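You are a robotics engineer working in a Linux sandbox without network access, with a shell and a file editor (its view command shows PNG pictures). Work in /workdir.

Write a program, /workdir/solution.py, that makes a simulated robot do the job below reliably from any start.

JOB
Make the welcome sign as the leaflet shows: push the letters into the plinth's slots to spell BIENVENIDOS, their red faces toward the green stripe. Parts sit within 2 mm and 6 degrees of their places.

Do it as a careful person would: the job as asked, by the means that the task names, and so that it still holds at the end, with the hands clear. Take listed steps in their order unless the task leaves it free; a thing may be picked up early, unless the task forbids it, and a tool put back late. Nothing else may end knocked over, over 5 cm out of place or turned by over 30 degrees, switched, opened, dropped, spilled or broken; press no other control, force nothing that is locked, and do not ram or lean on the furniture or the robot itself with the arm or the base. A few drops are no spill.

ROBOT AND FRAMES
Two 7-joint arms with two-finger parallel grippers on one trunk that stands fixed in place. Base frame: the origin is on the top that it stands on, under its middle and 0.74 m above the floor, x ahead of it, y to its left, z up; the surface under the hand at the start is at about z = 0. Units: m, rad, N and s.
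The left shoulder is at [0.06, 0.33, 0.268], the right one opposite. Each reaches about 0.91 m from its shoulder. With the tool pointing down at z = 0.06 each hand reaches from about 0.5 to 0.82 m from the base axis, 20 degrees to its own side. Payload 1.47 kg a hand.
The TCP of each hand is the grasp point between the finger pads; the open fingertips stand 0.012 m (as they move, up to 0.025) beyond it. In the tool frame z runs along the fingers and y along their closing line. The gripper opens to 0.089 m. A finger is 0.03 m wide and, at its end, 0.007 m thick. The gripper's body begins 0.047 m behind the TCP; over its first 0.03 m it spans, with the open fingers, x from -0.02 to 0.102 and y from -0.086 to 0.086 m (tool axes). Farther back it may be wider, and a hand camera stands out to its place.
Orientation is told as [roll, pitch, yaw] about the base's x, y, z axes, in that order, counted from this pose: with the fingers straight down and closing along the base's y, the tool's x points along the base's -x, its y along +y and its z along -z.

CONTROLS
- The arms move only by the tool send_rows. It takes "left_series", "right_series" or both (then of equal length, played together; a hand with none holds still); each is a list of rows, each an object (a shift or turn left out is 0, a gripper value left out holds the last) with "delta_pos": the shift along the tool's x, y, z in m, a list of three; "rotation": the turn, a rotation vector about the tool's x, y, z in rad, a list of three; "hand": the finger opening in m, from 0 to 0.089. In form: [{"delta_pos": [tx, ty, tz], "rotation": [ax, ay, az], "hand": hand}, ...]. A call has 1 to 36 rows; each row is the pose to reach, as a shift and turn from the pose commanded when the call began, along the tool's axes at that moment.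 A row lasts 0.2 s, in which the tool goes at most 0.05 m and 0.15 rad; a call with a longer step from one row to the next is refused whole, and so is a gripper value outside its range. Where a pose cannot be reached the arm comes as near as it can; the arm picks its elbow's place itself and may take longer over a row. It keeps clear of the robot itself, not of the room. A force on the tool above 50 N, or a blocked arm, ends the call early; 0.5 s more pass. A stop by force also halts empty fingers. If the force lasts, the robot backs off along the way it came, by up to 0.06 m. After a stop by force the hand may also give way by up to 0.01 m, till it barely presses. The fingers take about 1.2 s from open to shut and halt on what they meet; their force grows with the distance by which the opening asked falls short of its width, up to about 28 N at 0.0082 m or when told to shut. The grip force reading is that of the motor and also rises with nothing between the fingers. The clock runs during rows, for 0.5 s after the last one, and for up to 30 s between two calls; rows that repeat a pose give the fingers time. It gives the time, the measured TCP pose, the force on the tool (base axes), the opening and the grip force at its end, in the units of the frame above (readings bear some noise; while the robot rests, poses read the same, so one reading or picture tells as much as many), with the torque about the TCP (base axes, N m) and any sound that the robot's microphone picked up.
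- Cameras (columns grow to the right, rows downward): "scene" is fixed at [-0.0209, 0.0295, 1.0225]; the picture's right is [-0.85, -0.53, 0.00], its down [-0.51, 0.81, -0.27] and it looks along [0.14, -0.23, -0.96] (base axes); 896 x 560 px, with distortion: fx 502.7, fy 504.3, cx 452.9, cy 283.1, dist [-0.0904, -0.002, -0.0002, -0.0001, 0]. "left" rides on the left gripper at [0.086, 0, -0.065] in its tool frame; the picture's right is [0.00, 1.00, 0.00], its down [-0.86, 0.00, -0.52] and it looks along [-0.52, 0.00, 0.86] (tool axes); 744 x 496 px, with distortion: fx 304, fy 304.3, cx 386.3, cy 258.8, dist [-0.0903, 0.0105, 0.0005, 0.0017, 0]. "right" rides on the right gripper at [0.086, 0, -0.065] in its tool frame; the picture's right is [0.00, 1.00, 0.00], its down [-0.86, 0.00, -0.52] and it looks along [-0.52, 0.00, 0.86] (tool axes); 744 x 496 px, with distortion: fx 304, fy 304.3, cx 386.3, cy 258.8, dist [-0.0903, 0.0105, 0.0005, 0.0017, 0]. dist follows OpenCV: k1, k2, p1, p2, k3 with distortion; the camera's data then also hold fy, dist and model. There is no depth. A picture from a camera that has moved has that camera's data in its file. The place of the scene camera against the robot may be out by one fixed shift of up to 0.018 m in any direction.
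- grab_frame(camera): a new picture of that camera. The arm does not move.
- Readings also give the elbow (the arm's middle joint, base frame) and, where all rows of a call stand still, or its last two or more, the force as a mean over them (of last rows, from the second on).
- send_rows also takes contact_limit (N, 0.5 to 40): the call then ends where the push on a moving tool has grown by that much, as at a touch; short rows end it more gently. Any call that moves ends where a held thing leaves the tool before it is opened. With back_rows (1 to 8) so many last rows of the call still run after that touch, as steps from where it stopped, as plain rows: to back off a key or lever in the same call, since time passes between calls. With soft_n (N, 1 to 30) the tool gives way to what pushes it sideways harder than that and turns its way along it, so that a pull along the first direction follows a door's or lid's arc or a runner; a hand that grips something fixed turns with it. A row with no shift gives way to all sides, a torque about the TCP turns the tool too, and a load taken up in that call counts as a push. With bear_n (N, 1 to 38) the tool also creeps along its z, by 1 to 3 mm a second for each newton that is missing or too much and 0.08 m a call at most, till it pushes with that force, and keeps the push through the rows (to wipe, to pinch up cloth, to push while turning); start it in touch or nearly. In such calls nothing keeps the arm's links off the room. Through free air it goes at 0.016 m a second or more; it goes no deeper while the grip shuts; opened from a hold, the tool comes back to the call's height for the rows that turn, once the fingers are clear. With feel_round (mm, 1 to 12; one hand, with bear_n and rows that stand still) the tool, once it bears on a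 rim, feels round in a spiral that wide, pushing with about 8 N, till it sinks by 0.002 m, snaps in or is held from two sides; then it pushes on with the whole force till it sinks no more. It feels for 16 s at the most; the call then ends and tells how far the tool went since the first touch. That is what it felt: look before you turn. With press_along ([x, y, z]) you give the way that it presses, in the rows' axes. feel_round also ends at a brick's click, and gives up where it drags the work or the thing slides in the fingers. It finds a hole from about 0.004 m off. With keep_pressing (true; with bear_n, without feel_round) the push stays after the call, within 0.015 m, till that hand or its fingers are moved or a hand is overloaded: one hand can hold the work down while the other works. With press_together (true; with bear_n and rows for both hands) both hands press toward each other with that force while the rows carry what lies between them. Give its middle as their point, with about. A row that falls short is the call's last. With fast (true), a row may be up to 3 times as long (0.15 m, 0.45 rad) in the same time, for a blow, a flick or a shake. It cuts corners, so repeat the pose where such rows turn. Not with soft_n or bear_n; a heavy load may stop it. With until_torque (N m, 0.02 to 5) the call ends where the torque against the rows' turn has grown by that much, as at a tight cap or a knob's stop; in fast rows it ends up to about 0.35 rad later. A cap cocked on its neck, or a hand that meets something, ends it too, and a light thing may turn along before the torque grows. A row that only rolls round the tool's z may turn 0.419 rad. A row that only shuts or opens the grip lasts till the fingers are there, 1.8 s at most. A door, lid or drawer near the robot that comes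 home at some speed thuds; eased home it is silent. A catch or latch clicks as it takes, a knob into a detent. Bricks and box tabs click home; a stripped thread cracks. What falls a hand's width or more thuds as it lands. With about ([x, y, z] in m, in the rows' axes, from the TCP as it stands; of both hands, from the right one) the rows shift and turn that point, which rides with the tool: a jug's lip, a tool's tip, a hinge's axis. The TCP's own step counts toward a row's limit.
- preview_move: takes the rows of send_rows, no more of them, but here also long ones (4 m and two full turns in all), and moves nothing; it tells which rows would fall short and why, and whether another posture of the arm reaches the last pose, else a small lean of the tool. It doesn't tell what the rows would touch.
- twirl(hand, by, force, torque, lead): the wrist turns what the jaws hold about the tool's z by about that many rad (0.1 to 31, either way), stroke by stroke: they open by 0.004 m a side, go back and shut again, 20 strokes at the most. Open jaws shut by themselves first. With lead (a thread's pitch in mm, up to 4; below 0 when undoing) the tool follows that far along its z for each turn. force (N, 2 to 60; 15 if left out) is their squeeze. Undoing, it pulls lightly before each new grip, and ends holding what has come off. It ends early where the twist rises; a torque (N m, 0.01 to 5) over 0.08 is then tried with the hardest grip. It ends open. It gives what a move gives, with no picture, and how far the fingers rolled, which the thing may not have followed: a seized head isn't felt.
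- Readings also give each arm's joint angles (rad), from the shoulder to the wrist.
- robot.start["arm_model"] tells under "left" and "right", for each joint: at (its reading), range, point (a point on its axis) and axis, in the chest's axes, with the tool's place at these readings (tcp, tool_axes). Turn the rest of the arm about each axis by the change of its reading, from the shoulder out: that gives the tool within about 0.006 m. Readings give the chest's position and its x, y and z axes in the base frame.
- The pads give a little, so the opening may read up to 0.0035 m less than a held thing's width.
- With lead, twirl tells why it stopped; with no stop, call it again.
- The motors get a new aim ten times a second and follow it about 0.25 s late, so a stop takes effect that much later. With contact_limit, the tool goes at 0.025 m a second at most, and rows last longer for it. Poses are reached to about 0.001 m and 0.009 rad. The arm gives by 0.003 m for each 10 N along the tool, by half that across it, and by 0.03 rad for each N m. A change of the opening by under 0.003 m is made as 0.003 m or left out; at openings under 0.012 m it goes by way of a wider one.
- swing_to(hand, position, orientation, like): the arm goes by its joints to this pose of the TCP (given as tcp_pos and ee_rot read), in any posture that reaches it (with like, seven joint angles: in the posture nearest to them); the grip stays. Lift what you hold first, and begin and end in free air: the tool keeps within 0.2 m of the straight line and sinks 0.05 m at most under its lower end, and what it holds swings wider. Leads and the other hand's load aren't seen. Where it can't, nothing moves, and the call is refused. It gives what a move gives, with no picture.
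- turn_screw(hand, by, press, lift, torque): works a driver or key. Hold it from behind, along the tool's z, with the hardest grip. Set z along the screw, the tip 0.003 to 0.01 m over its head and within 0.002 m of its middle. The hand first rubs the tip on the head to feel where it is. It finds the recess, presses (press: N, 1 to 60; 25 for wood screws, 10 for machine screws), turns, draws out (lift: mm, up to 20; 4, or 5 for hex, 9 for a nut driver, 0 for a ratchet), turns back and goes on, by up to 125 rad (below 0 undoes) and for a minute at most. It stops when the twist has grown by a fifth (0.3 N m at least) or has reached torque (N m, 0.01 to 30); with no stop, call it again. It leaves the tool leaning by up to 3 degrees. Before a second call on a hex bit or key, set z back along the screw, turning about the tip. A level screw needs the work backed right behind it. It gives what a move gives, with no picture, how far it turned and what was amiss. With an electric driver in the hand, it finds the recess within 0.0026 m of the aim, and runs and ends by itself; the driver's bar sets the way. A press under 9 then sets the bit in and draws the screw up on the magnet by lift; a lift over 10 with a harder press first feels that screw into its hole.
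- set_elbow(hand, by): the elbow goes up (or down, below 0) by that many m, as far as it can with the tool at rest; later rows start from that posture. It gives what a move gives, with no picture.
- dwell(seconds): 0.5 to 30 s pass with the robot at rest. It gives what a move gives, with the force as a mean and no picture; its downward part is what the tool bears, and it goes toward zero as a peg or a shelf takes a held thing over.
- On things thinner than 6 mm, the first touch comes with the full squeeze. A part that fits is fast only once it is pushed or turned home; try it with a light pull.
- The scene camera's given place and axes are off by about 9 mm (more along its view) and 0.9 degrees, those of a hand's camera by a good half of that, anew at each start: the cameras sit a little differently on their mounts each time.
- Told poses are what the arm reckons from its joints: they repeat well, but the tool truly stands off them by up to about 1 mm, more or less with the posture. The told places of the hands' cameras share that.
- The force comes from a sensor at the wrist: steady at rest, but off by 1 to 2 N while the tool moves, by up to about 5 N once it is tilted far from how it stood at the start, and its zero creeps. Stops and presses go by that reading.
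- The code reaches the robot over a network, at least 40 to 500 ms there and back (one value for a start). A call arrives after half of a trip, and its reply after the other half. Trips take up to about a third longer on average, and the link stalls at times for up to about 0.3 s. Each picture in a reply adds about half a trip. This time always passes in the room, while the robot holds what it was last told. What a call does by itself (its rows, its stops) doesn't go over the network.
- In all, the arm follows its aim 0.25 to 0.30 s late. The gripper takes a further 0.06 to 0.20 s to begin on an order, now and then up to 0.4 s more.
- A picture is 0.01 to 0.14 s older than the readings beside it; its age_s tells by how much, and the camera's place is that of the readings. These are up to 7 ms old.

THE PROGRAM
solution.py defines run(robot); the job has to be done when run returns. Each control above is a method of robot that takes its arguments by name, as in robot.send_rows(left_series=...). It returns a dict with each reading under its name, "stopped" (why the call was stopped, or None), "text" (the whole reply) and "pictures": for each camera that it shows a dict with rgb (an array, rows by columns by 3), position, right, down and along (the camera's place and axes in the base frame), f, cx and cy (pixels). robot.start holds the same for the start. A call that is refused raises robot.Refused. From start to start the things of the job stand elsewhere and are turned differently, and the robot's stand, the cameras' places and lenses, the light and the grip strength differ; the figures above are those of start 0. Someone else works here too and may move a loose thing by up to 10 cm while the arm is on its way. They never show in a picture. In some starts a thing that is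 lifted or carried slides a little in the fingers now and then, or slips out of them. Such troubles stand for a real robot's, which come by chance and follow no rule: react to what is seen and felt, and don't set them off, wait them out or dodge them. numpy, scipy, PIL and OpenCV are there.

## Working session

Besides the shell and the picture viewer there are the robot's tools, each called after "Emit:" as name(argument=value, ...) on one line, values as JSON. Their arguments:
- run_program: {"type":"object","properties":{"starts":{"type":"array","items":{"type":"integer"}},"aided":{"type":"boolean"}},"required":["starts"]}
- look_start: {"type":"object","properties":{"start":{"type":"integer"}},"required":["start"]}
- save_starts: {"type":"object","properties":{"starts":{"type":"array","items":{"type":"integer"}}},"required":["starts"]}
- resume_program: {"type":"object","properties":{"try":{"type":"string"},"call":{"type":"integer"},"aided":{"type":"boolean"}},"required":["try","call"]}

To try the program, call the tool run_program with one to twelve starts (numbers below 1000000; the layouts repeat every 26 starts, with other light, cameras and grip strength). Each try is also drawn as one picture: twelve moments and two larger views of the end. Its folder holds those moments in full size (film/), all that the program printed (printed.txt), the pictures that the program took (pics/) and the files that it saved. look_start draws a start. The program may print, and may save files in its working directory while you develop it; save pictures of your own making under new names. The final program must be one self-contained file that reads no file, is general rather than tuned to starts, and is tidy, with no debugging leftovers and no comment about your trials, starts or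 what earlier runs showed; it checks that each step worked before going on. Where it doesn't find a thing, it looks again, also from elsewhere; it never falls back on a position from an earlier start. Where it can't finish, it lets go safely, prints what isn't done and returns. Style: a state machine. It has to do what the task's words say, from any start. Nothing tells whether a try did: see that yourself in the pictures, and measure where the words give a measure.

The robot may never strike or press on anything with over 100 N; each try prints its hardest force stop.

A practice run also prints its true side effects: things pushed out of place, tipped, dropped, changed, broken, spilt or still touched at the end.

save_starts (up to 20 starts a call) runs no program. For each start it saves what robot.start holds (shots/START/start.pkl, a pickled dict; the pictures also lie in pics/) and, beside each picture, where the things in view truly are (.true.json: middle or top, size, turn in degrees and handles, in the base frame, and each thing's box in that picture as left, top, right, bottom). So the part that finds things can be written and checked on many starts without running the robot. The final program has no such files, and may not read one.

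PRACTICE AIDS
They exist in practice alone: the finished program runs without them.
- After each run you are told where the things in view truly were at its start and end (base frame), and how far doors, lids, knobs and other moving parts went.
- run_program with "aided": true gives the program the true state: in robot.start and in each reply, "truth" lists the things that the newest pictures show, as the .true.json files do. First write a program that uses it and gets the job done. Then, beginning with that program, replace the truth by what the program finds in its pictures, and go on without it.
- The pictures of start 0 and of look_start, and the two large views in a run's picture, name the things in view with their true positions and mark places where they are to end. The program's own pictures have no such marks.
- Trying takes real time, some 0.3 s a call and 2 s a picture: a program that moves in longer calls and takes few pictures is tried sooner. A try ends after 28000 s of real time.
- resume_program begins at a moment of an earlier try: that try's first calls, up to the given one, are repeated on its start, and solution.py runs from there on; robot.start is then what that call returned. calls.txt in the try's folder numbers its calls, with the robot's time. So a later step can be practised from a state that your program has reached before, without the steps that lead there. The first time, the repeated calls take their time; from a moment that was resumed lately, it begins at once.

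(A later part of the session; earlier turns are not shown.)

```bash
cd /workdir; (timeout 1500 python3 /tmp/t9.py '0*' > /tmp/t9_all.txt 2>&1 &) ; sleep 5; dev/final.sh; cat dev/src/a_head.py; cat dev/src/g_arm.py
```

```text
unused ['_', '__init__']
undefined ['refusal', 'setback']
2322 lines
"""Builds the BIENVENIDOS sign: takes the letters from their racks and pushes them into the plinth.

Units are m, rad and N.  A pose is a 4 x 4 matrix in the robot's base frame.
"""
from collections import namedtuple
from enum import Enum, auto
from itertools import islice, product

import cv2
import numpy as np
from scipy.optimize import least_squares, linear_sum_assignment
from scipy.sparse.csgraph import dijkstra
from scipy.spatial.transform import Rotation

HANDS = ("left", "right")
UP = np.array([0.0, 0.0, 1.0])


# ---------------------------------------------------------------------------------------------
# Poses
# ---------------------------------------------------------------------------------------------

TOOL_DOWN = np.diag([-1.0, 1.0, -1.0])


def pose(shift=(0, 0, 0), turn=(0, 0, 0)):
    """The pose with this shift and this rotation vector."""
    result = np.eye(4)
    result[:3, :3] = cv2.Rodrigues(np.array(turn, float))[0]
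    result[:3, 3] = shift
    return result


def tool_pose(position, angles):
    """The pose of a tool that is told as a position and roll, pitch and yaw."""
    result = pose(position)
    result[:3, :3] = Rotation.from_euler("xyz", angles).as_matrix() @ TOOL_DOWN
    return result


def shifted(frame, shift):
    return pose(shift) @ frame


def raised(frame, height):
    return shifted(frame, height * UP)


def inverse(frame):
    return np.linalg.inv(frame)


def apply(frame, points):
    return np.asarray(points, float) @ frame[:3, :3].T + frame[:3, 3]


def turn_of(frame):
    return Rotation.from_matrix(frame[:3, :3]).as_rotvec()


def apart(first, second):
    """The distance and the angle between two poses."""
    step = inverse(first) @ second
    return np.linalg.norm(step[:3, 3]), np.linalg.norm(turn_of(step))


def unit(vectors):
    return vectors / (np.linalg.norm(vectors, axis=-1, keepdims=True) + 1e-12)


def dot(first, second):
    return np.einsum("...i,...i->...", first, second)


def lattice(*axes):
    """All combinations of the values along each axis, as an array of points."""
    return np.stack(np.meshgrid(*axes, indexing="ij"), axis=-1)


def wrap(angle):
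    return (angle + np.pi) % (2 * np.pi) - np.pi


# ---------------------------------------------------------------------------------------------
# Moving the arms
# ---------------------------------------------------------------------------------------------

ROW_SHIFT, ROW_TURN, MOST_ROWS = 0.03, 0.12, 36
PARKED = np.array([-2.3, -0.1, 0, 2.0, 0, 1.25, 0.8])       # swung back, out of the other arm's way
CAMERA_ON_TOOL = np.array([0.086, 0, -0.065])
CLEAR_SIGHT = np.radians(15)    # the hand's camera sees past the fingers at this angle to them


class Setback(Exception):
    """A step did not work."""


def view(target, heading, slant=CLEAR_SIGHT, distance=0.25):
    """The tool's pose from which its camera sees the target, looking along heading at slant from straight down."""
    tool = tool_pose((0, 0, 0), (0, CLEAR_SIGHT - slant, heading))
    sight = np.array([np.sin(slant) * np.cos(heading), np.sin(slant) * np.sin(heading), -np.cos(slant)])
    return shifted(tool, target - distance * sight - apply(tool, CAMERA_ON_TOOL))


class Cell:
    """The robot with its newest readings, its two arms and the space they share."""

    def __init__(self, robot):
        self.robot = robot
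        self.readings = dict(robot.start)
        self.space = Space()
        self.arms = {hand: Arm(self, hand) for hand in HANDS}

    def call(self, control, **arguments):
        try:
            reply = getattr(self.robot, control)(**arguments)
        except self.robot.Refused as refusal:
            raise Setback(f"{control} was refused: {refusal}") from None
        self.readings.update(reply)
        return reply


class Arm:
    def __init__(self, cell, hand):
        self.cell = cell
        self.hand = hand
        self.mount = None           # the camera's pose in the tool's frame
        self.aim = self.tool        # the pose last commanded
        self.perch = self.tool      # where the last swing ended, in free air

    def reading(self, name):
        return np.array(self.cell.readings[f"{self.hand}_{name}"], float)

    @property
    def tool(self):
        return tool_pose(self.reading("tcp_pos"), self.reading("ee_rot"))

    @property
    def joints(self):
        return self.reading("joint angles")

    @property
    def gap(self):
        return float(self.reading("finger_gap"))

    @property
    def other(self):
        return self.cell.arms[other_hand(self.hand)]

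    def look(self):
        """A picture, taken when the arm has come to rest."""
        self.cell.call("dwell", seconds=0.5)
        data = self.cell.call("grab_frame", camera=self.hand)["pictures"][self.hand]
        if self.mount is None:
            self.mount = inverse(self.tool) @ told_camera(data)
        return Picture(data, self.tool, self.mount)

    def send(self, rows, **options):
        return self.cell.call("send_rows", **{f"{self.hand}_series": rows}, **options)

    def reach(self, target, step=ROW_SHIFT, **options):
        """Moves the tool straight toward a pose.  Returns whether it got there."""
        move = inverse(self.aim) @ target
        shift, turn = move[:3, 3], turn_of(move)
        count = int(np.clip(np.ceil(max(np.linalg.norm(shift) / step, np.linalg.norm(turn) / ROW_TURN)), 1, MOST_ROWS))
        reply = self.send([{"delta_pos": (shift * k / count).tolist(), "rotation": (turn * k / count).tolist()}
                           for k in range(1, count + 1)], **options)
        distance, angle = apart(self.tool, target)
        arrived = not reply["stopped"] and distance < 0.004 and angle < 0.04
        self.aim = target if arrived else self.tool
        return arrived

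    def go(self, target, step=ROW_SHIFT, **options):
        """Moves the tool straight to a pose."""
        if not self.reach(target, step, **options):
            raise Setback(f"the {self.hand} hand was stopped short")

    def rise(self, height):
        """Lifts the tool to about this height: straight up, or else back to where it came down from."""
        self.reach(raised(self.aim, max(height - self.aim[2, 3], 0)))
        if self.tool[2, 3] < height - 0.02 and not self.reach(self.perch, contact_limit=8):
            raise Setback(f"the {self.hand} hand does not come up")
        self.aim = self.tool

    def bear(self, force, **options):
        self.send([{}] * 6, bear_n=force, **options)
        self.aim = self.tool

    def grip(self, opening):
        self.send([{"hand": opening}])

    def swing(self, joints, splits=2):
        """Swings to a posture; in halves, and at last by rows, where the controller finds no way."""
        target = tool_at(self.hand, joints)
        angles = Rotation.from_matrix(target[:3, :3] @ TOOL_DOWN).as_euler("xyz")
        try:
            reply = self.cell.call("swing_to", hand=self.hand, position=target[:3, 3].tolist(),
                                   orientation=angles.tolist(), like=joints.tolist())
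        except Setback:
            if splits:
                self.swing((self.joints + joints) / 2, splits - 1)
                self.swing(joints, splits - 1)
            else:
                self.go(target)
            return
        if reply["stopped"] or apart(self.tool, target)[0] > 0.005:
            self.aim = self.tool
            raise Setback(f"the {self.hand} arm was stopped on its way")
        self.aim = self.perch = target

    def travel(self, joints):
        """Swings to a posture by a clear way, which is planned afresh where the controller has left it."""
        if abs(joints - self.joints).max() < 0.01:
            return
        for _ in range(4):
            route = self.cell.space.route(self.hand, self.joints, joints, self.other.joints)
            while route:
                via = route.pop(0)
                self.swing(via)
                if not route:
                    return
                if abs(via - self.joints).max() > 0.25:
                    break
        raise Setback(f"the {self.hand} arm has no clear way")

    def park(self):
        if abs(self.joints - PARKED).max() > 0.3:
            self.travel(PARKED)

    def merit(self, candidates, clearances):
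        """How good some postures are: far from everything and near to the present one."""
        return self.cell.space.merit(clearances) - detour(candidates, self.joints) - (clearances <= 0)

    def best_of(self, candidates, clearances):
        """The best of some postures; None if none is clear."""
        return candidates[self.merit(candidates, clearances).argmax()] if (clearances > 0).any() else None

    def posture_for(self, tool, other):
        space, candidates = self.cell.space, postures(self.hand, tool)
        candidates = candidates[abs(candidates[:, 2]) < 1.7]
        return self.best_of(candidates, space.clearance(self.hand, candidates, other) - 0.004 - space.variety)

    def look_from(self, views):
        """A picture from the first of these poses that the arm can take; None if it can take none."""
        for tool in views:
            joints = self.posture_for(tool, self.other.joints)
            if joints is not None:
                self.travel(joints)
                return self.look()
        return None
```

```bash
cd /workdir; cat dev/src/b_kin.py dev/src/c_plan.py
```

```text
# ---------------------------------------------------------------------------------------------
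# The arms' kinematics and shape.  The left arm is the mirror image of the right one.
# ---------------------------------------------------------------------------------------------

SHOULDER = np.array([0.06, -0.33, 0.268])
MIRROR = np.diag([1.0, -1.0, 1.0, 1.0])
UPPER_ARM = (0.0525, 0.293)
FOREARM = (0.0775, 0.3425)
WRIST = (0.076, 0.097)
FLANGE_TO_TCP = 0.15
OPENING, NARROW_OPENING, WIDEST = 0.03, 0.016, 0.089
JOINT_LOW = np.array([-3.054, -2.024, -3.054, 0.45, -3.054, -1.658, -3.054])
JOINT_HIGH = np.array([3.054, 2.059, 3.054, 3.159, 3.054, 3.106, 3.054])
LINKS = [pose(shift, (quarters * np.pi / 2, 0, 0)) for shift, quarters in (
    ((0, 0, SHOULDER[2]), 0), ((0, 0, 0), -1), ((0, -UPPER_ARM[1], 0), 1), ((UPPER_ARM[0], 0, 0), 1),
    ((FOREARM[0], -FOREARM[1], 0), 1), ((0, 0, 0), 1), ((*WRIST, 0), -1))]
TOOL = 8

# Capsules: the link's number, two points in the link's frame, the radius.
CAPSULES = np.array([
    (0, 0, 0, 0, 0, 0, 0.16, 0.054),
    (1, 0, 0, -0.11, 0, 0, 0, 0.052),
    (1, 0, -0.012, 0, 0, 0.04, 0, 0.052),
    (2, 0, 0, 0.07, 0, -0.125, 0.07, 0.048),
    (2, 0, -0.125, 0.07, 0, -0.125, 0, 0.048),
    (2, 0, -0.125, 0, 0, -0.19, 0, 0.044),
    (3, 0, 0, -0.1, 0.0525, 0, 0, 0.044),
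    (3, 0.0525, 0.015, 0, 0.0525, -0.04, 0, 0.044),
    (4, 0, 0, 0.06, 0.0775, -0.085, 0.06, 0.04),
    (4, 0.0775, -0.085, 0.06, 0.0775, -0.085, 0, 0.042),
    (4, 0.0775, -0.085, 0, 0.0775, -0.16, 0, 0.04),
    (5, 0, 0, -0.17, 0, 0.055, -0.09, 0.033),
    (5, 0, 0.055, -0.09, 0, 0.055, 0, 0.033),
    (6, 0, 0, 0, 0.076, -0.01, 0, 0.04),
    (6, 0.076, -0.01, 0, 0.076, 0.07, 0, 0.04),
    (TOOL, 0, 0, -0.15, 0, 0, -0.08, 0.044),
    (TOOL, 0, -0.013, -0.08, 0, 0.013, -0.08, 0.038),
    (TOOL, 0.086, 0, -0.072, 0.04, 0, -0.125, 0.02),
    (TOOL, 0, -0.033, -0.052, 0, 0.033, -0.052, 0.015),
    (TOOL, 0, 0, -0.03, 0, 0, 0.035, 0.035)])
CAPSULE_LINK = CAPSULES[:, 0].astype(int)
CAPSULE_RADIUS = CAPSULES[:, 7]
MOVING = slice(3, None)
FINGERS, WHOLE_HAND = 1, 5      # how many of the last capsules they are
KNUCKLES, SPLAY = -2, 0.38      # their capsule, which grows at each end by this share of the finger opening
OWN_PAIRS = np.array([(i, j) for i, a in enumerate(CAPSULE_LINK) for j, b in enumerate(CAPSULE_LINK)
                      if a <= 3 and b >= 5 and b - a >= 3]).T
# The mast between the arms: foot, plate, pole and head.
MAST = np.array([
    (0, 0, 0, 0, 0, 0.06, 0.05),
    (0.05, 0, 0.1, -0.07, 0, 0.1, 0.03),
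    (0, 0, 0.1, -0.12, 0, 0.7, 0.022),
    (-0.1, 0, 0.78, -0.11, 0, 0.78, 0.09)])


def link_frames(hand, joints):
    """The poses of base, links and tool, for each row of joint angles."""
    angles = np.array(joints, float).reshape(-1, 7)
    angles[:, 3] = np.pi - angles[:, 3]
    spins = np.tile(np.eye(4), (len(angles), 7, 1, 1))
    spins[..., 0, 0] = spins[..., 1, 1] = np.cos(angles)
    spins[..., 1, 0] = np.sin(angles)
    spins[..., 0, 1] = -spins[..., 1, 0]
    frames = np.empty((len(angles), TOOL + 1, 4, 4))
    frames[:, 0] = pose(SHOULDER * (1, 1, 0))
    for joint, link in enumerate(LINKS):
        frames[:, joint + 1] = frames[:, joint] @ link @ spins[:, joint]
    frames[:, TOOL] = frames[:, TOOL - 1] @ pose(FLANGE_TO_TCP * UP)
    if hand == "left":
        frames = MIRROR @ frames
        frames[:, TOOL] = frames[:, TOOL] @ MIRROR
    return frames


def tool_at(hand, joints):
    return link_frames(hand, joints)[0, TOOL]


def postures(hand, tool, count=90):
    """Joint angles that put the tool at this pose, sampled over the last joint."""
    if hand == "left":
        tool = MIRROR @ tool @ MIRROR
    q7 = np.linspace(JOINT_LOW[6], JOINT_HIGH[6], count)
    x6 = np.outer(np.cos(q7), tool[:3, 0]) - np.outer(np.sin(q7), tool[:3, 1])
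    z6 = np.cross(x6, tool[:3, 2])
    wrist = tool[:3, 3] - (FLANGE_TO_TCP + WRIST[1]) * tool[:3, 2] - WRIST[0] * x6 - SHOULDER
    reach, outward = np.linalg.norm(wrist, axis=1), unit(wrist)
    upper, fore = np.hypot(*UPPER_ARM), np.hypot(*FOREARM)
    with np.errstate(invalid="ignore", divide="ignore"):
        bend = np.arccos((upper ** 2 + fore ** 2 - reach ** 2) / (2 * upper * fore))
        bend = (bend - np.arctan2(*UPPER_ARM) - np.arctan2(*FOREARM))[:, None]
        sin, cos = np.sin(bend), np.cos(bend)
        ahead = (UPPER_ARM[0] + FOREARM[0] * cos + FOREARM[1] * sin) / reach[:, None]
        above = (UPPER_ARM[1] + FOREARM[0] * sin - FOREARM[1] * cos) / reach[:, None]
        slant = dot(z6, outward)[:, None]
        across = z6 - slant * outward
        swivel = np.arccos((cos * above - sin * ahead) * slant
                           / ((sin * above + cos * ahead) * np.sqrt(1 - slant ** 2)))
    found = []
    for side in (1, -1):
        spoke = np.cos(swivel) * unit(across) + side * np.sin(swivel) * np.cross(outward, unit(across))
        x3, z3 = ahead * outward + above * spoke, above * outward - ahead * spoke
        y3 = np.cross(z3, x3)
        x4, z5 = cos * x3 + sin * z3, sin * x3 - cos * z3
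        x5 = np.cross(z5, z6)
        q1, q2 = np.arctan2(z3[:, 1], z3[:, 0]), np.arccos(np.clip(z3[:, 2], -1, 1))
        q3 = np.arctan2(y3[:, 2], -x3[:, 2])
        rest = (np.pi - bend[:, 0], np.arctan2(-dot(x5, y3), dot(x5, x4)),
                np.arctan2(dot(x6, z5), dot(x6, x5)), q7)
        found.append(np.column_stack((q1, q2, q3, *rest)))
        found.append(np.column_stack((wrap(q1 + np.pi), -q2, wrap(q3 + np.pi), *rest)))
    found = np.concatenate(found)
    return found[((found > JOINT_LOW) & (found < JOINT_HIGH)).all(axis=1)]


def follow(hand, joints, tool, steps=6):
    """The joint angles that each given posture comes to when its tool goes straight to a pose (or each to its own)."""
    joints = np.array(joints, float).reshape(-1, 7)
    senses = np.array([1, 1, 1, -1, 1, 1, 1])[:, None] * (-1 if hand == "left" else 1)
    for share in [1 / left for left in range(steps, 0, -1)] + [1, 1]:
        frames = link_frames(hand, joints)
        axes, tips = frames[:, 1:TOOL, :3, 2] * senses, frames[:, TOOL, :3, 3]
        rates = np.concatenate((np.cross(axes, tips[:, None] - frames[:, 1:TOOL, :3, 3]), axes), axis=2)
        turns = Rotation.from_matrix(tool[..., :3, :3] @ frames[:, TOOL, :3, :3].transpose(0, 2, 1))
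        error = np.concatenate((tool[..., :3, 3] - tips, turns.as_rotvec()), axis=1)
        weights = np.linalg.solve(rates.transpose(0, 2, 1) @ rates + 1e-5 * np.eye(6), error[..., None])
        joints = joints + share * (rates @ weights)[..., 0]
    return joints


def capsule_ends(frames, gap=OPENING):
    links, firsts, seconds = frames[:, CAPSULE_LINK], CAPSULES[:, 1:4].copy(), CAPSULES[:, 4:7].copy()
    firsts[KNUCKLES, 1] -= SPLAY * gap
    seconds[KNUCKLES, 1] += SPLAY * gap
    return [np.einsum("ncij,cj->nci", links[..., :3, :3], ends) + links[..., :3, 3] for ends in (firsts, seconds)]


def segment_distance(a, b, c, d):
    """The distance between the segments from a to b and from c to d."""
    u, v, w = b - a, d - c, a - c
    uu, uv, vv, uw, vw = dot(u, u), dot(u, v), dot(v, v), dot(u, w), dot(v, w)
    s = np.clip((uv * vw - vv * uw) / (uu * vv - uv * uv + 1e-12), 0, 1)
    t = np.clip((uv * s + vw) / vv, 0, 1)
    s = np.clip((uv * t - uw) / uu, 0, 1)
    return np.linalg.norm(w + s[..., None] * u - t[..., None] * v, axis=-1)


# ---------------------------------------------------------------------------------------------
# Planning
# ---------------------------------------------------------------------------------------------

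ROBOT_MARGIN = 0.02             # what the arm's controller keeps between parts of the robot
ROOMY = 0.012                   # with less clearance than this, the controller may balk
AMPLE = 0.022                   # more than this is no better
WORK_HEIGHT = 0.1               # letters on the plinth stand no higher
HOVER_HEIGHT = 0.19             # of the TCP: a held letter passes over the standing ones
LEAFLET_WIDTH, LEAFLET_LENGTH, LEAFLET_SLOPE = 0.42, 0.31, np.radians(60)
REACH_AHEAD = 0.55              # the arms stay within the bench's depth ...
REACH_ASIDE = 0.73              # ... and this far to either side


# The leaflet's easel: the pose of the middle of its foot, with x along it and y away from the robot.
Easel = namedtuple("Easel", "foot half_width")


class Space:
    """What the arms have to keep clear of.

    The work lies below WORK_HEIGHT.  Until the leaflet has been found, room is left for it all along
    the far side of the work, and outside of the left shoulder for whatever else stands on the bench.
    """

    def __init__(self):
        self.far_side = 0.26
        self.leaflet = None
        self.rng = np.random.default_rng(0)
        self.variety = 0.0          # above zero, postures are chosen partly by chance and with more caution

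    @property
    def easel(self):
        return self.leaflet or Easel(pose((self.far_side + 0.015, 0, 0), -np.pi / 2 * UP), 2.0)

    def room_clearance(self, points):
        x, y, z = np.moveaxis(points, -1, 0)
        foot, half_width = self.easel
        along, behind, _ = np.moveaxis(apply(inverse(foot), points), -1, 0)
        sin, cos = np.sin(LEAFLET_SLOPE), np.cos(LEAFLET_SLOPE)
        easel = np.maximum.reduce((z * cos - behind * sin, z - LEAFLET_LENGTH * sin, abs(along) - half_width))
        neighbours = np.maximum(0.42 - y, z - 0.2)
        return np.minimum.reduce((z - WORK_HEIGHT, easel, neighbours, REACH_AHEAD - x, REACH_ASIDE - abs(y)))

    def clearance(self, hand, joints, other=None, lowered=0, gap=OPENING):
        """The least clearance of each posture.

        other is the other arm's posture, or None to count its column alone.  lowered tells how many
        of the hand's capsules may be down among the parts.  gap is the finger opening.
        """
        joints = np.reshape(joints, (-1, 7))
        a, b = capsule_ends(link_frames(hand, joints), gap)
        i, j = OWN_PAIRS
        own = segment_distance(a[:, i], b[:, i], a[:, j], b[:, j]) - CAPSULE_RADIUS[i] - CAPSULE_RADIUS[j]
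        c, d = capsule_ends(link_frames(other_hand(hand), np.zeros(7) if other is None else other))
        fixed = np.column_stack((c[0], d[0], CAPSULE_RADIUS))
        if other is None:
            fixed = np.vstack((fixed[:2], fixed[1] + (0, 0, 0.1, 0, 0, 0, 0.014)))
        fixed = np.vstack((fixed, MAST))
        a, b, radius = a[:, MOVING], b[:, MOVING], CAPSULE_RADIUS[MOVING]
        robot = segment_distance(a[:, :, None], b[:, :, None], fixed[:, :3], fixed[:, 3:6]) - fixed[:, 6]
        robot = np.minimum(own.min(axis=1), (robot.min(axis=2) - radius).min(axis=1)) - ROBOT_MARGIN
        room = np.minimum(self.room_clearance(a), self.room_clearance(b)) - radius
        if lowered:
            room = room[:, :-lowered] + 0.01
        joint_ends = 0.12 * np.minimum(joints - JOINT_LOW, JOINT_HIGH - joints).min(axis=1)
        return np.minimum.reduce((robot, room.min(axis=1), joint_ends))

    def merit(self, clearances):
        return np.minimum(clearances, AMPLE) + self.rng.normal(0, self.variety, len(clearances))

    def working_postures(self, hand, way, other, lowered=FINGERS, gap=OPENING):
        """The postures from which the tool can go straight from pose to pose of a way, and their clearances."""
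        firsts = lasts = postures(hand, way[0])
        clearances = self.clearance(hand, firsts, other, lowered, gap) if len(firsts) else np.zeros(0)
        for tool in way[1:]:
            firsts, lasts, clearances = (column[clearances > 0] for column in (firsts, lasts, clearances))
            if not len(firsts):
                break
            reached = follow(hand, lasts, tool)
            missed = np.linalg.norm(link_frames(hand, reached)[:, TOOL, :3, 3] - tool[:3, 3], axis=1)
            for joints in ((lasts + reached) / 2, reached):
                clearances = np.minimum(clearances, self.clearance(hand, joints, other, lowered, gap))
            clearances[(missed > 0.001) | (abs(reached - lasts).max(axis=1) > 0.9)] = 0
            lasts = reached
        return firsts[clearances > 0], clearances[clearances > 0]

    def swing_costs(self, hand, starts, ends, is_clear, samples):
        """The cost of each straight way in joint space from starts to ends; zero where it is blocked.

        A way is cheap if the joints turn little and the tool stays low, upright and over the bench.
        """
        starts, ends = np.broadcast_arrays(np.reshape(starts, (-1, 7)), np.reshape(ends, (-1, 7)))
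        shares = np.linspace(0, 1, samples + 2)
        joints = starts[:, None] + shares[:, None] * (ends - starts)[:, None]
        tools = link_frames(hand, joints)[:, TOOL].reshape(len(starts), -1, 4, 4)
        tips = tools[..., :3, 3]
        first, last = tips[:, :1], tips[:, -1:]
        stray = segment_distance(tips, tips + 1e-6, first, last + 1e-6).max(axis=1)
        sink = np.minimum(first, last)[:, 0, 2] - tips[..., 2].min(axis=1)
        usable = (stray < 0.165) & (sink < 0.03)
        if usable.any():
            usable[usable] = is_clear(joints[usable, 1:-1].reshape(-1, 7)).reshape(-1, samples).all(axis=1)
        x, y, z = np.moveaxis(tips, -1, 0)
        astray = sum(np.maximum(beyond, 0) for beyond in (z - 0.2, 0.13 - x, x - self.far_side, abs(y) - 0.55))
        spans = abs(ends - starts)
        effort = 0.5 + spans.max(axis=1) + 0.1 * spans.sum(axis=1)
        return usable * effort * (1 + (12 * astray + 2 * (1 + tools[..., 2, 2])).mean(axis=1))

    def route(self, hand, start, goal, other):
        """The postures to swing through from start to goal, the goal included; or None."""
        at_ends = self.clearance(hand, (start, goal), other) - 0.004

        def is_clear(joints):
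            """Whether some postures keep their distance; near a tight start or goal, less will do."""
            near_ends = (at_ends + 0.02 * abs(joints[:, None] - (start, goal)).max(axis=-1)).min(axis=1)
            return self.clearance(hand, joints, other) > np.minimum(near_ends, np.clip(at_ends.min(), 0.005, 0.016))

        if 0 < self.swing_costs(hand, start, goal, is_clear, 30)[0] < 3 + abs(goal - start).max():
            return [goal]
        for count in (70, 140, 280):
            nodes = np.vstack((start, goal, self.via_postures(hand, start, goal, other, count)))
            i, j = np.triu_indices(len(nodes), 1)
            tried = (abs(nodes[i] - nodes[j]).max(axis=1) < 2.4) | (i < 2)
            i, j = i[tried], j[tried]
            graph = np.zeros((len(nodes), len(nodes)))
            for part in np.array_split(np.arange(len(i)), len(i) // 500 + 1):
                graph[i[part], j[part]] = self.swing_costs(hand, nodes[i[part]], nodes[j[part]], is_clear, 3)
            while True:
                onward = dijkstra(graph, directed=False, indices=1, return_predecessors=True)[1]
                if onward[0] < 0:
                    break
                way = [0]
                while way[-1] != 1:
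                    way.append(onward[way[-1]])
                way = np.array(way)
                blocked = self.swing_costs(hand, nodes[way[:-1]], nodes[way[1:]], is_clear, 24) == 0
                if not blocked.any():
                    return list(nodes[way[1:]])
                graph[way[:-1][blocked], way[1:][blocked]] = graph[way[1:][blocked], way[:-1][blocked]] = 0
        return None

    def via_postures(self, hand, start, goal, other, count):
        """Clear postures from about the way between two others, most of them low and upright."""
        rng, draws = self.rng, count * 40
        shares = np.clip(rng.uniform(-0.2, 1.2, (draws, 1)) + rng.normal(0, 0.2, (draws, 7)), 0, 1)
        spread = rng.uniform(0.1, 0.2 + count / 250, (draws, 1))
        vias = start + shares * (goal - start) + rng.normal(0, spread, shares.shape)
        low = vias[:count * 10]
        tools = link_frames(hand, low)[:, TOOL]
        righting = np.cross(tools[:, :3, 2], -UP) * rng.uniform(0.7, 1.1, (len(low), 1))
        tools[:, :3, :3] = Rotation.from_rotvec(righting).as_matrix() @ tools[:, :3, :3]
        tools[:, 0, 3] = np.clip(tools[:, 0, 3], 0.15, self.far_side + 0.02)
        tools[:, 2, 3] = rng.uniform(0.195, 0.26, len(low))
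        groups = []
        for group, share in ((follow(hand, low, tools, 3), 0.6), (vias[count * 10:], 0.4)):
            group = np.clip(group, JOINT_LOW + 0.2, JOINT_HIGH - 0.2)
            group = group[link_frames(hand, group)[:, TOOL, 2, 2] < 0][:count * 8]
            groups.append(group[self.clearance(hand, group, other) > 0.02][:int(count * share)])
        return np.vstack(groups)


def hovering(tool):
    return raised(tool, HOVER_HEIGHT - tool[2, 3])


def backed(tool, distance):
    return tool @ pose(-distance * UP)


def detour(first, second):
    """How much clearance it is worth to be spared the way between two postures."""
    spans = abs(first - second)
    wrist_flips = first[..., 5] * second[..., 5] < 0
    return 0.002 * spans.max(axis=-1) + 0.0006 * spans.sum(axis=-1) + 0.006 * wrist_flips


def other_hand(hand):
    return HANDS[1 - HANDS.index(hand)]
```

```bash
cd /workdir; cp solution.py dev/final_v34.py; rm -rf dev/src_v34; cp -r dev/src dev/src_v34; grep -c NOTE solution.py; md5sum solution.py
```

```text
0
caf586599df2f4a3aca4ad2bd8e08275  solution.py
```

Emit:
run_program(starts=[151,152,153,154,155,156,157,158,159,160,174,175])

```text
start 151: the program ran to its end; ended at 842 s after 398 calls; force stops 0; side effects: none; picture: runs/034_start151/film.png
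truly, at the start (base frame, m): sign plinth middle [0.219, -0.164, 0.019], turned -90.0 degrees; red letter b middle [0.175, -0.52, 0.043], turned -90.0 degrees; red letter i middle [0.175, 0.21, 0.043], turned -90.0 degrees; red letter e middle [0.235, 0.15, 0.043], turned -90.0 degrees; red letter n middle [0.115, -0.46, 0.043], turned -90.0 degrees; red letter v middle [0.115, 0.21, 0.043], turned -90.0 degrees; red letter e middle [0.235, -0.52, 0.043], turned -90.0 degrees; red letter n middle [0.175, 0.15, 0.043], turned -90.0 degrees; red letter i middle [0.175, -0.46, 0.043], turned -90.0 degrees; red letter d middle [0.115, -0.52, 0.043], turned -90.0 degrees; red letter o middle [0.235, 0.21, 0.043], turned -90.0 degrees; red letter s middle [0.115, 0.15, 0.043], turned -90.0 degrees; leaflet middle [0.489, -0.161, 0.133], turned -99.0 degrees
truly, at the end (base frame, m): sign plinth middle [0.219, -0.164, 0.019], turned -90.0 degrees; red letter b middle [0.219, 0.023, 0.063], turned -90.0 degrees; red letter i middle [0.219, -0.01, 0.063], turned -90.0 degrees; red letter e middle [0.218, -0.043, 0.063], turned -90.0 degrees; red letter n middle [0.219, -0.205, 0.063], turned -90.0 degrees; red letter v middle [0.219, -0.125, 0.063], turned -90.0 degrees; red letter e middle [0.219, -0.166, 0.063], turned -90.0 degrees; red letter n middle [0.218, -0.082, 0.063], turned -90.0 degrees; red letter i middle [0.219, -0.24, 0.063], turned -90.0 degrees; red letter d middle [0.219, -0.273, 0.063], turned -90.0 degrees; red letter o middle [0.219, -0.312, 0.063], turned -90.0 degrees; red letter s middle [0.219, -0.351, 0.063], turned -90.0 degrees; handle bar middle [0.075, 0.62, 0.018], turned -90.0 degrees
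CARRY: the right arm was stopped on its way
The sign is done.

start 152: the program ran to its end; ended at 561 s after 338 calls; force stops 0; side effects: none; picture: runs/034_start152/film.png
truly, at the start (base frame, m): sign plinth middle [0.222, -0.167, 0.019], turned -93.0 degrees; red letter b middle [0.175, -0.52, 0.043], turned -90.0 degrees; red letter i middle [0.175, 0.21, 0.043], turned -90.0 degrees; red letter e middle [0.235, 0.15, 0.043], turned -90.0 degrees; red letter n middle [0.115, -0.46, 0.043], turned -90.0 degrees; red letter v middle [0.115, 0.21, 0.043], turned -90.0 degrees; red letter e middle [0.235, -0.52, 0.043], turned -90.0 degrees; red letter n middle [0.175, 0.15, 0.043], turned -90.0 degrees; red letter i middle [0.175, -0.46, 0.043], turned -90.0 degrees; red letter d middle [0.115, -0.52, 0.043], turned -90.0 degrees; red letter o middle [0.235, 0.21, 0.043], turned -90.0 degrees; red letter s middle [0.115, 0.15, 0.043], turned -90.0 degrees; leaflet middle [0.445, -0.179, 0.133], turned -87.0 degrees
truly, at the end (base frame, m): sign plinth middle [0.222, -0.167, 0.019], turned -93.0 degrees; red letter b middle [0.231, 0.02, 0.063], turned -93.0 degrees; red letter i middle [0.23, -0.013, 0.063], turned -93.0 degrees; red letter e middle [0.228, -0.045, 0.063], turned -93.0 degrees; red letter n middle [0.22, -0.208, 0.063], turned -93.0 degrees; red letter v middle [0.224, -0.128, 0.063], turned -93.0 degrees; red letter e middle [0.222, -0.168, 0.063], turned -93.0 degrees; red letter n middle [0.226, -0.085, 0.063], turned -93.0 degrees; red letter i middle [0.218, -0.242, 0.063], turned -93.0 degrees; red letter d middle [0.216, -0.276, 0.063], turned -93.0 degrees; red letter o middle [0.214, -0.315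, 0.063], turned -93.0 degrees; red letter s middle [0.212, -0.354, 0.063], turned -93.0 degrees; handle bar middle [0.075, 0.62, 0.018], turned -90.0 degrees
The sign is done.

start 153: the program ran to its end; ended at 572 s after 343 calls; force stops 0; side effects: none; picture: runs/034_start153/film.png
truly, at the start (base frame, m): sign plinth middle [0.222, -0.179, 0.019], turned -89.0 degrees; red letter b middle [0.175, -0.52, 0.043], turned -90.0 degrees; red letter i middle [0.175, 0.21, 0.043], turned -90.0 degrees; red letter e middle [0.235, 0.15, 0.043], turned -90.0 degrees; red letter n middle [0.115, -0.46, 0.043], turned -90.0 degrees; red letter v middle [0.115, 0.21, 0.043], turned -90.0 degrees; red letter e middle [0.235, -0.52, 0.043], turned -90.0 degrees; red letter n middle [0.175, 0.15, 0.043], turned -90.0 degrees; red letter i middle [0.175, -0.46, 0.043], turned -90.0 degrees; red letter d middle [0.115, -0.52, 0.043], turned -90.0 degrees; red letter o middle [0.235, 0.21, 0.043], turned -90.0 degrees; red letter s middle [0.115, 0.15, 0.043], turned -90.0 degrees; leaflet middle [0.442, -0.128, 0.133], turned -94.0 degrees
truly, at the end (base frame, m): sign plinth middle [0.222, -0.179, 0.019], turned -89.0 degrees; red letter b middle [0.22, 0.008, 0.063], turned -89.0 degrees; red letter i middle [0.221, -0.025, 0.063], turned -89.0 degrees; red letter e middle [0.221, -0.058, 0.063], turned -90.0 degrees; red letter n middle [0.223, -0.22, 0.063], turned -89.0 degrees; red letter v middle [0.222, -0.14, 0.063], turned -89.0 degrees; red letter e middle [0.223, -0.18, 0.063], turned -89.0 degrees; red letter n middle [0.221, -0.097, 0.063], turned -89.0 degrees; red letter i middle [0.224, -0.255, 0.063], turned -89.0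 degrees; red letter d middle [0.224, -0.288, 0.063], turned -89.0 degrees; red letter o middle [0.224, -0.327, 0.063], turned -89.0 degrees; red letter s middle [0.225, -0.366, 0.063], turned -89.0 degrees; handle bar middle [0.075, 0.62, 0.018], turned -90.0 degrees
The sign is done.

start 154: the program ran to its end; ended at 604 s after 346 calls; force stops 0; side effects: none; picture: runs/034_start154/film.png
truly, at the start (base frame, m): sign plinth middle [0.21, -0.197, 0.019], turned -94.0 degrees; red letter b middle [0.175, -0.52, 0.043], turned -90.0 degrees; red letter i middle [0.175, 0.21, 0.043], turned -90.0 degrees; red letter e middle [0.235, 0.15, 0.043], turned -90.0 degrees; red letter n middle [0.115, -0.46, 0.043], turned -90.0 degrees; red letter v middle [0.115, 0.21, 0.043], turned -90.0 degrees; red letter e middle [0.235, -0.52, 0.043], turned -90.0 degrees; red letter n middle [0.175, 0.15, 0.043], turned -90.0 degrees; red letter i middle [0.175, -0.46, 0.043], turned -90.0 degrees; red letter d middle [0.115, -0.52, 0.043], turned -90.0 degrees; red letter o middle [0.235, 0.21, 0.043], turned -90.0 degrees; red letter s middle [0.115, 0.15, 0.043], turned -90.0 degrees; leaflet middle [0.486, -0.247, 0.133], turned -83.0 degrees
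truly, at the end (base frame, m): sign plinth middle [0.21, -0.197, 0.019], turned -94.0 degrees; red letter b middle [0.223, -0.01, 0.063], turned -94.0 degrees; red letter i middle [0.221, -0.044, 0.063], turned -94.0 degrees; red letter e middle [0.219, -0.076, 0.063], turned -94.0 degrees; red letter n middle [0.207, -0.238, 0.063], turned -94.0 degrees; red letter v middle [0.213, -0.158, 0.063], turned -94.0 degrees; red letter e middle [0.21, -0.198, 0.063], turned -94.0 degrees; red letter n middle [0.216, -0.115, 0.063], turned -94.0 degrees; red letter i middle [0.204, -0.272, 0.063], turned -95.0 degrees; red letter d middle [0.202, -0.305, 0.063], turned -94.0 degrees; red letter o middle [0.199, -0.345, 0.063], turned -94.0 degrees; red letter s middle [0.196, -0.383, 0.063], turned -94.0 degrees; handle bar middle [0.075, 0.62, 0.018], turned -90.0 degrees
The sign is done.

start 155: the program ran to its end; ended at 589 s after 344 calls; force stops 0; side effects: none; picture: runs/034_start155/film.png
truly, at the start (base frame, m): sign plinth middle [0.255, -0.112, 0.019], turned -77.0 degrees; red letter b middle [0.175, -0.52, 0.043], turned -90.0 degrees; red letter i middle [0.175, 0.21, 0.043], turned -90.0 degrees; red letter e middle [0.235, 0.15, 0.043], turned -90.0 degrees; red letter n middle [0.115, -0.46, 0.043], turned -90.0 degrees; red letter v middle [0.115, 0.21, 0.043], turned -90.0 degrees; red letter e middle [0.235, -0.52, 0.043], turned -90.0 degrees; red letter n middle [0.175, 0.15, 0.043], turned -90.0 degrees; red letter i middle [0.175, -0.46, 0.043], turned -90.0 degrees; red letter d middle [0.115, -0.52, 0.043], turned -90.0 degrees; red letter o middle [0.235, 0.21, 0.043], turned -90.0 degrees; red letter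 s middle [0.115, 0.15, 0.043], turned -90.0 degrees; leaflet middle [0.5, -0.138, 0.133], turned -86.0 degrees
truly, at the end (base frame, m): sign plinth middle [0.255, -0.112, 0.019], turned -77.0 degrees; red letter b middle [0.213, 0.07, 0.063], turned -77.0 degrees; red letter i middle [0.22, 0.037, 0.063], turned -77.0 degrees; red letter e middle [0.227, 0.006, 0.063], turned -77.0 degrees; red letter n middle [0.264, -0.153, 0.063], turned -77.0 degrees; red letter v middle [0.246, -0.075, 0.063], turned -78.0 degrees; red letter e middle [0.255, -0.114, 0.063], turned -77.0 degrees; red letter n middle [0.236, -0.032, 0.063], turned -77.0 degrees; red letter i middle [0.272, -0.186, 0.063], turned -77.0 degrees; red letter d middle [0.28, -0.218, 0.063], turned -77.0 degrees; red letter o middle [0.289, -0.257, 0.063], turned -77.0 degrees; red letter s middle [0.297, -0.295, 0.063], turned -77.0 degrees; handle bar middle [0.075, 0.62, 0.018], turned -90.0 degrees
The sign is done.

start 156: the program ran to its end; ended at 567 s after 336 calls; force stops 0; side effects: none; picture: runs/034_start156/film.png
truly, at the start (base frame, m): sign plinth middle [0.244, -0.181, 0.019], turned -106.0 degrees; red letter b middle [0.175, -0.52, 0.043], turned -90.0 degrees; red letter i middle [0.175, 0.21, 0.043], turned -90.0 degrees; red letter e middle [0.235, 0.15, 0.043], turned -90.0 degrees; red letter n middle [0.115, -0.46, 0.043], turned -90.0 degrees; red letter v middle [0.115, 0.21, 0.043], turned -90.0 degrees; red letter e middle [0.235, -0.52, 0.043], turned -90.0 degrees; red letter n middle [0.175, 0.15, 0.043], turned -90.0 degrees; red letter i middle [0.175, -0.46, 0.043], turned -90.0 degrees; red letter d middle [0.115,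 -0.52, 0.043], turned -90.0 degrees; red letter o middle [0.235, 0.21, 0.043], turned -90.0 degrees; red letter s middle [0.115, 0.15, 0.043], turned -90.0 degrees; leaflet middle [0.504, -0.119, 0.133], turned -97.0 degrees
truly, at the end (base frame, m): sign plinth middle [0.244, -0.181, 0.019], turned -106.0 degrees; red letter b middle [0.295, -0.001, 0.063], turned -106.0 degrees; red letter i middle [0.286, -0.033, 0.063], turned -106.0 degrees; red letter e middle [0.277, -0.064, 0.063], turned -106.0 degrees; red letter n middle [0.233, -0.22, 0.063], turned -106.0 degrees; red letter v middle [0.255, -0.143, 0.063], turned -106.0 degrees; red letter e middle [0.244, -0.182, 0.063], turned -106.0 degrees; red letter n middle [0.267, -0.102, 0.063], turned -106.0 degrees; red letter i middle [0.224, -0.254, 0.063], turned -106.0 degrees; red letter d middle [0.215, -0.286, 0.063], turned -106.0 degrees; red letter o middle [0.204, -0.324, 0.063], turned -106.0 degrees; red letter s middle [0.194, -0.361, 0.063], turned -106.0 degrees; handle bar middle [0.075, 0.62, 0.018], turned -90.0 degrees
The sign is done.

start 157: the program ran to its end; ended at 837 s after 439 calls; force stops 0; side effects: none; picture: runs/034_start157/film.png
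truly, at the start (base frame, m): sign plinth middle [0.241, -0.189, 0.019], turned -81.0 degrees; red letter b middle [0.175, -0.52, 0.043], turned -90.0 degrees; red letter i middle [0.175, 0.21, 0.043], turned -90.0 degrees; red letter e middle [0.235, 0.15, 0.043], turned -90.0 degrees; red letter n middle [0.115, -0.46, 0.043], turned -90.0 degrees; red letter v middle [0.115, 0.21, 0.043], turned -90.0 degrees; red letter e middle [0.235, -0.52, 0.043], turned -90.0 degrees; red letter n middle [0.175, 0.15, 0.043], turned -90.0 degrees; red letter i middle [0.175, -0.46, 0.043], turned -90.0 degrees; red letter d middle [0.115, -0.52, 0.043], turned -90.0 degrees; red letter o middle [0.235, 0.21, 0.043], turned -90.0 degrees; red letter s middle [0.115, 0.15, 0.043], turned -90.0 degrees; leaflet middle [0.465, -0.161, 0.133], turned -99.0 degrees
truly, at the end (base frame, m): sign plinth middle [0.241, -0.189, 0.019], turned -81.0 degrees; red letter b middle [0.211, -0.004, 0.063], turned -81.0 degrees; red letter i middle [0.217, -0.037, 0.063], turned -81.0 degrees; red letter e middle [0.222, -0.069, 0.063], turned -81.0 degrees; red letter n middle [0.247, -0.229, 0.063], turned -81.0 degrees; red letter v middle [0.235, -0.151, 0.063], turned -81.0 degrees; red letter e middle [0.241, -0.19, 0.063], turned -81.0 degrees; red letter n middle [0.228, -0.108, 0.063], turned -81.0 degrees; red letter i middle [0.253, -0.264, 0.063], turned -81.0 degrees; red letter d middle [0.258, -0.296, 0.063], turned -81.0 degrees; red letter o middle [0.264, -0.335, 0.063], turned -81.0 degrees; red letter s middle [0.27, -0.374, 0.063], turned -81.0 degrees; handle bar middle [0.075, 0.62, 0.018], turned -90.0 degrees
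PICK: the right hand was stopped short
The E has to be put down and gripped afresh.
The sign is done.

start 158: the program ran to its end; ended at 2848 s after 1620 calls; force stops 0; side effects: none; picture: runs/034_start158/film.png
truly, at the start (base frame, m): sign plinth middle [0.301, -0.275, 0.019], turned 91.0 degrees; red letter b middle [0.175, -0.52, 0.043], turned -90.0 degrees; red letter i middle [0.175, 0.21, 0.043], turned -90.0 degrees; red letter e middle [0.235, 0.15, 0.043], turned -90.0 degrees; red letter n middle [0.115, -0.46, 0.043], turned -90.0 degrees; red letter v middle [0.115, 0.21, 0.043], turned -90.0 degrees; red letter e middle [0.235, -0.52, 0.043], turned -90.0 degrees; red letter n middle [0.175, 0.15, 0.043], turned -90.0 degrees; red letter i middle [0.175, -0.46, 0.043], turned -90.0 degrees; red letter d middle [0.115, -0.52, 0.043], turned -90.0 degrees; red letter o middle [0.235, 0.21, 0.043], turned -90.0 degrees; red letter s middle [0.115, 0.15, 0.043], turned -90.0 degrees; leaflet middle [0.508, -0.168, 0.133], turned -92.0 degrees
truly, at the end (base frame, m): sign plinth middle [0.299, -0.275, 0.019], turned 91.0 degrees; red letter b middle [0.303, -0.462, 0.063], turned 91.0 degrees; red letter i middle [0.302, -0.428, 0.063], turned 91.0 degrees; red letter e middle [0.299, -0.273, 0.063], turned 91.0 degrees; red letter n middle [0.284, -0.192, 0.057], turned -98.0 degrees; red letter v middle [0.3, -0.314, 0.063], turned 91.0 degrees; red letter e middle [0.302, -0.396, 0.063], turned 92.0 degrees; red letter n middle [0.301, -0.357, 0.063], turned 91.0 degrees; red letter i middle [0.271, 0.01, 0.037], turned 174.0 degrees; red letter o middle [0.235, 0.21, 0.043], turned -90.0 degrees; red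 letter s middle [0.115, 0.15, 0.043], turned -90.0 degrees
INSERT: the I does not go home
INSERT: the I does not go home
INSERT: the I does not go home
The I has to be put down and gripped afresh.
INSERT: the I does not go home
INSERT: the I does not go home
INSERT: the I does not go home
The I has to be put down and gripped afresh.
INSERT: the I does not go home
INSERT: the I does not go home
INSERT: the I does not go home
The I has to be put down and gripped afresh.
INSERT: the I does not go home
INSERT: the I does not go home
INSERT: the I does not go home
The I has to be put down and gripped afresh.
INSERT: the I does not go home
INSERT: the I does not go home
INSERT: the I does not go home
The I has to be put down and gripped afresh.
INSERT: the I does not go home
INSERT: the I does not go home
INSERT: the I does not go home
The I has to be put down and gripped afresh.
INSERT: the I does not go home
INSERT: the I does not go home
INSERT: the I does not go home
The I has to be put down and gripped afresh.
INSERT: the I does not go home
INSERT: the I does not go home
INSERT: the I does not go home
The I has to be put down and gripped afresh.
INSERT: the I does not go home
INSERT: the I does not go home
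INSERT: the I does not go home
The I has to be put down and gripped afresh.
INSERT: the I does not go home
INSERT: the I does not go home
INSERT: the I does not go home
The I has to be put down and gripped afresh.
INSERT: the I does not go home
Not done: the I in slot 8, the D in slot 9, the O in slot 10, the S in slot 11

start 159: the program ran to its end; ended at 586 s after 371 calls; force stops 0; side effects: none; picture: runs/034_start159/film.png
truly, at the start (base frame, m): sign plinth middle [0.26, -0.15, 0.019], turned 81.0 degrees; red letter b middle [0.175, -0.52, 0.043], turned -90.0 degrees; red letter i middle [0.175, 0.21, 0.043], turned -90.0 degrees; red letter e middle [0.235, 0.15, 0.043], turned -90.0 degrees; red letter n middle [0.115, -0.46, 0.043], turned -90.0 degrees; red letter v middle [0.115, 0.21, 0.043], turned -90.0 degrees; red letter e middle [0.235, -0.52, 0.043], turned -90.0 degrees; red letter n middle [0.175, 0.15, 0.043], turned -90.0 degrees; red letter i middle [0.175, -0.46, 0.043], turned -90.0 degrees; red letter d middle [0.115, -0.52, 0.043], turned -90.0 degrees; red letter o middle [0.235, 0.21, 0.043], turned -90.0 degrees; red letter s middle [0.115, 0.15, 0.043], turned -90.0 degrees; leaflet middle [0.48, -0.135, 0.133], turned -86.0 degrees
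truly, at the end (base frame, m): sign plinth middle [0.26, -0.15, 0.019], turned 81.0 degrees; red letter b middle [0.231, -0.335, 0.063], turned 81.0 degrees; red letter i middle [0.272, -0.075, 0.063], turned 81.0 degrees; red letter e middle [0.26, -0.148, 0.063], turned 81.0 degrees; red letter n middle [0.267, -0.109, 0.063], turned 81.0 degrees; red letter v middle [0.254, -0.188, 0.063], turned 81.0 degrees; red letter e middle [0.241, -0.27, 0.063], turned 81.0 degrees; red letter n middle [0.247, -0.231, 0.063], turned 81.0 degrees; red letter i middle [0.236, -0.301, 0.063], turned 81.0 degrees; red letter d middle [0.277, -0.042, 0.063], turned 81.0 degrees; red letter o middle [0.284, -0.003, 0.063], turned 81.0 degrees; red letter s middle [0.29, 0.035, 0.063], turned 81.0 degrees; handle bar middle [0.075, 0.62, 0.018], turned -90.0 degrees
The sign is done.

start 160: the program ran to its end; ended at 613 s after 373 calls; force stops 0; side effects: none; picture: runs/034_start160/film.png
truly, at the start (base frame, m): sign plinth middle [0.233, -0.121, 0.019], turned 108.0 degrees; red letter b middle [0.175, -0.52, 0.043], turned -90.0 degrees; red letter i middle [0.175, 0.21, 0.043], turned -90.0 degrees; red letter e middle [0.235, 0.15, 0.043], turned -90.0 degrees; red letter n middle [0.115, -0.46, 0.043], turned -90.0 degrees; red letter v middle [0.115, 0.21, 0.043], turned -90.0 degrees; red letter e middle [0.235, -0.52, 0.043], turned -90.0 degrees; red letter n middle [0.175, 0.15, 0.043], turned -90.0 degrees; red letter i middle [0.175, -0.46, 0.043], turned -90.0 degrees; red letter d middle [0.115, -0.52, 0.043], turned -90.0 degrees; red letter o middle [0.235, 0.21, 0.043], turned -90.0 degrees; red letter s middle [0.115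, 0.15, 0.043], turned -90.0 degrees; leaflet middle [0.505, -0.089, 0.133], turned -85.0 degrees
truly, at the end (base frame, m): sign plinth middle [0.233, -0.121, 0.019], turned 108.0 degrees; red letter b middle [0.29, -0.299, 0.063], turned 108.0 degrees; red letter i middle [0.28, -0.267, 0.063], turned 108.0 degrees; red letter e middle [0.233, -0.119, 0.063], turned 108.0 degrees; red letter n middle [0.221, -0.081, 0.063], turned 108.0 degrees; red letter v middle [0.245, -0.158, 0.063], turned 108.0 degrees; red letter e middle [0.27, -0.237, 0.063], turned 108.0 degrees; red letter n middle [0.258, -0.199, 0.063], turned 108.0 degrees; red letter i middle [0.21, -0.048, 0.063], turned 108.0 degrees; red letter d middle [0.2, -0.017, 0.063], turned 108.0 degrees; red letter o middle [0.188, 0.021, 0.063], turned 108.0 degrees; red letter s middle [0.176, 0.058, 0.063], turned 107.0 degrees; handle bar middle [0.075, 0.62, 0.018], turned -90.0 degrees
The sign is done.

start 174: the program ran to its end; ended at 563 s after 364 calls; force stops 0; side effects: none; picture: runs/034_start174/film.png
truly, at the start (base frame, m): sign plinth middle [0.194, -0.206, 0.019], turned -92.0 degrees; red letter b middle [0.125, -0.52, 0.043], turned -90.0 degrees; red letter i middle [0.125, 0.21, 0.043], turned -90.0 degrees; red letter e middle [0.185, 0.15, 0.043], turned -90.0 degrees; red letter n middle [0.065, -0.46, 0.043], turned -90.0 degrees; red letter v middle [0.065, 0.21, 0.043], turned -90.0 degrees; red letter e middle [0.185, -0.52, 0.043], turned -90.0 degrees; red letter n middle [0.125, 0.15, 0.043], turned -90.0 degrees; red letter i middle [0.125, -0.46, 0.043], turned -90.0 degrees; red letter d middle [0.065, -0.52, 0.043], turned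 -90.0 degrees; red letter o middle [0.185, 0.21, 0.043], turned -90.0 degrees; red letter s middle [0.065, 0.15, 0.043], turned -90.0 degrees; leaflet middle [0.385, -0.054, 0.133], turned -94.0 degrees
truly, at the end (base frame, m): sign plinth middle [0.194, -0.206, 0.019], turned -92.0 degrees; red letter b middle [0.202, -0.019, 0.063], turned -93.0 degrees; red letter i middle [0.201, -0.053, 0.063], turned -92.0 degrees; red letter e middle [0.199, -0.085, 0.063], turned -92.0 degrees; red letter n middle [0.192, -0.247, 0.063], turned -93.0 degrees; red letter v middle [0.196, -0.167, 0.063], turned -92.0 degrees; red letter e middle [0.194, -0.208, 0.063], turned -93.0 degrees; red letter n middle [0.198, -0.124, 0.063], turned -93.0 degrees; red letter i middle [0.191, -0.282, 0.063], turned -92.0 degrees; red letter d middle [0.189, -0.315, 0.063], turned -93.0 degrees; red letter o middle [0.188, -0.354, 0.063], turned -92.0 degrees; red letter s middle [0.186, -0.393, 0.063], turned -92.0 degrees; handle bar middle [0.025, 0.62, 0.018], turned -90.0 degrees; cross divider middle [0.125, 0.595, 0.03], turned -90.0 degrees
The sign is done.

start 175: the program ran to its end; ended at 567 s after 358 calls; force stops 0; side effects: none; picture: runs/034_start175/film.png
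truly, at the start (base frame, m): sign plinth middle [0.211, -0.135, 0.019], turned -96.0 degrees; red letter b middle [0.175, -0.52, 0.043], turned -90.0 degrees; red letter i middle [0.175, 0.21, 0.043], turned -90.0 degrees; red letter e middle [0.235, 0.15, 0.043], turned -90.0 degrees; red letter n middle [0.115, -0.46, 0.043], turned -90.0 degrees; red letter v middle [0.115, 0.21, 0.043], turned -90.0 degrees; red letter e middle [0.235, -0.52, 0.043], turned -90.0 degrees; red letter n middle [0.175, 0.15, 0.043], turned -90.0 degrees; red letter i middle [0.175, -0.46, 0.043], turned -90.0 degrees; red letter d middle [0.115, -0.52, 0.043], turned -90.0 degrees; red letter o middle [0.235, 0.21, 0.043], turned -90.0 degrees; red letter s middle [0.115, 0.15, 0.043], turned -90.0 degrees; leaflet middle [0.494, -0.095, 0.133], turned -90.0 degrees
truly, at the end (base frame, m): sign plinth middle [0.211, -0.135, 0.019], turned -96.0 degrees; red letter b middle [0.232, 0.051, 0.063], turned -97.0 degrees; red letter i middle [0.228, 0.017, 0.063], turned -96.0 degrees; red letter e middle [0.225, -0.015, 0.063], turned -97.0 degrees; red letter n middle [0.206, -0.177, 0.063], turned -97.0 degrees; red letter v middle [0.215, -0.097, 0.063], turned -96.0 degrees; red letter e middle [0.211, -0.137, 0.063], turned -97.0 degrees; red letter n middle [0.22, -0.054, 0.063], turned -97.0 degrees; red letter i middle [0.202, -0.211, 0.063], turned -97.0 degrees; red letter d middle [0.199, -0.244, 0.063], turned -97.0 degrees; red letter o middle [0.194, -0.283, 0.063], turned -96.0 degrees; red letter s middle [0.19, -0.322, 0.063], turned -97.0 degrees
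The sign is done.
```

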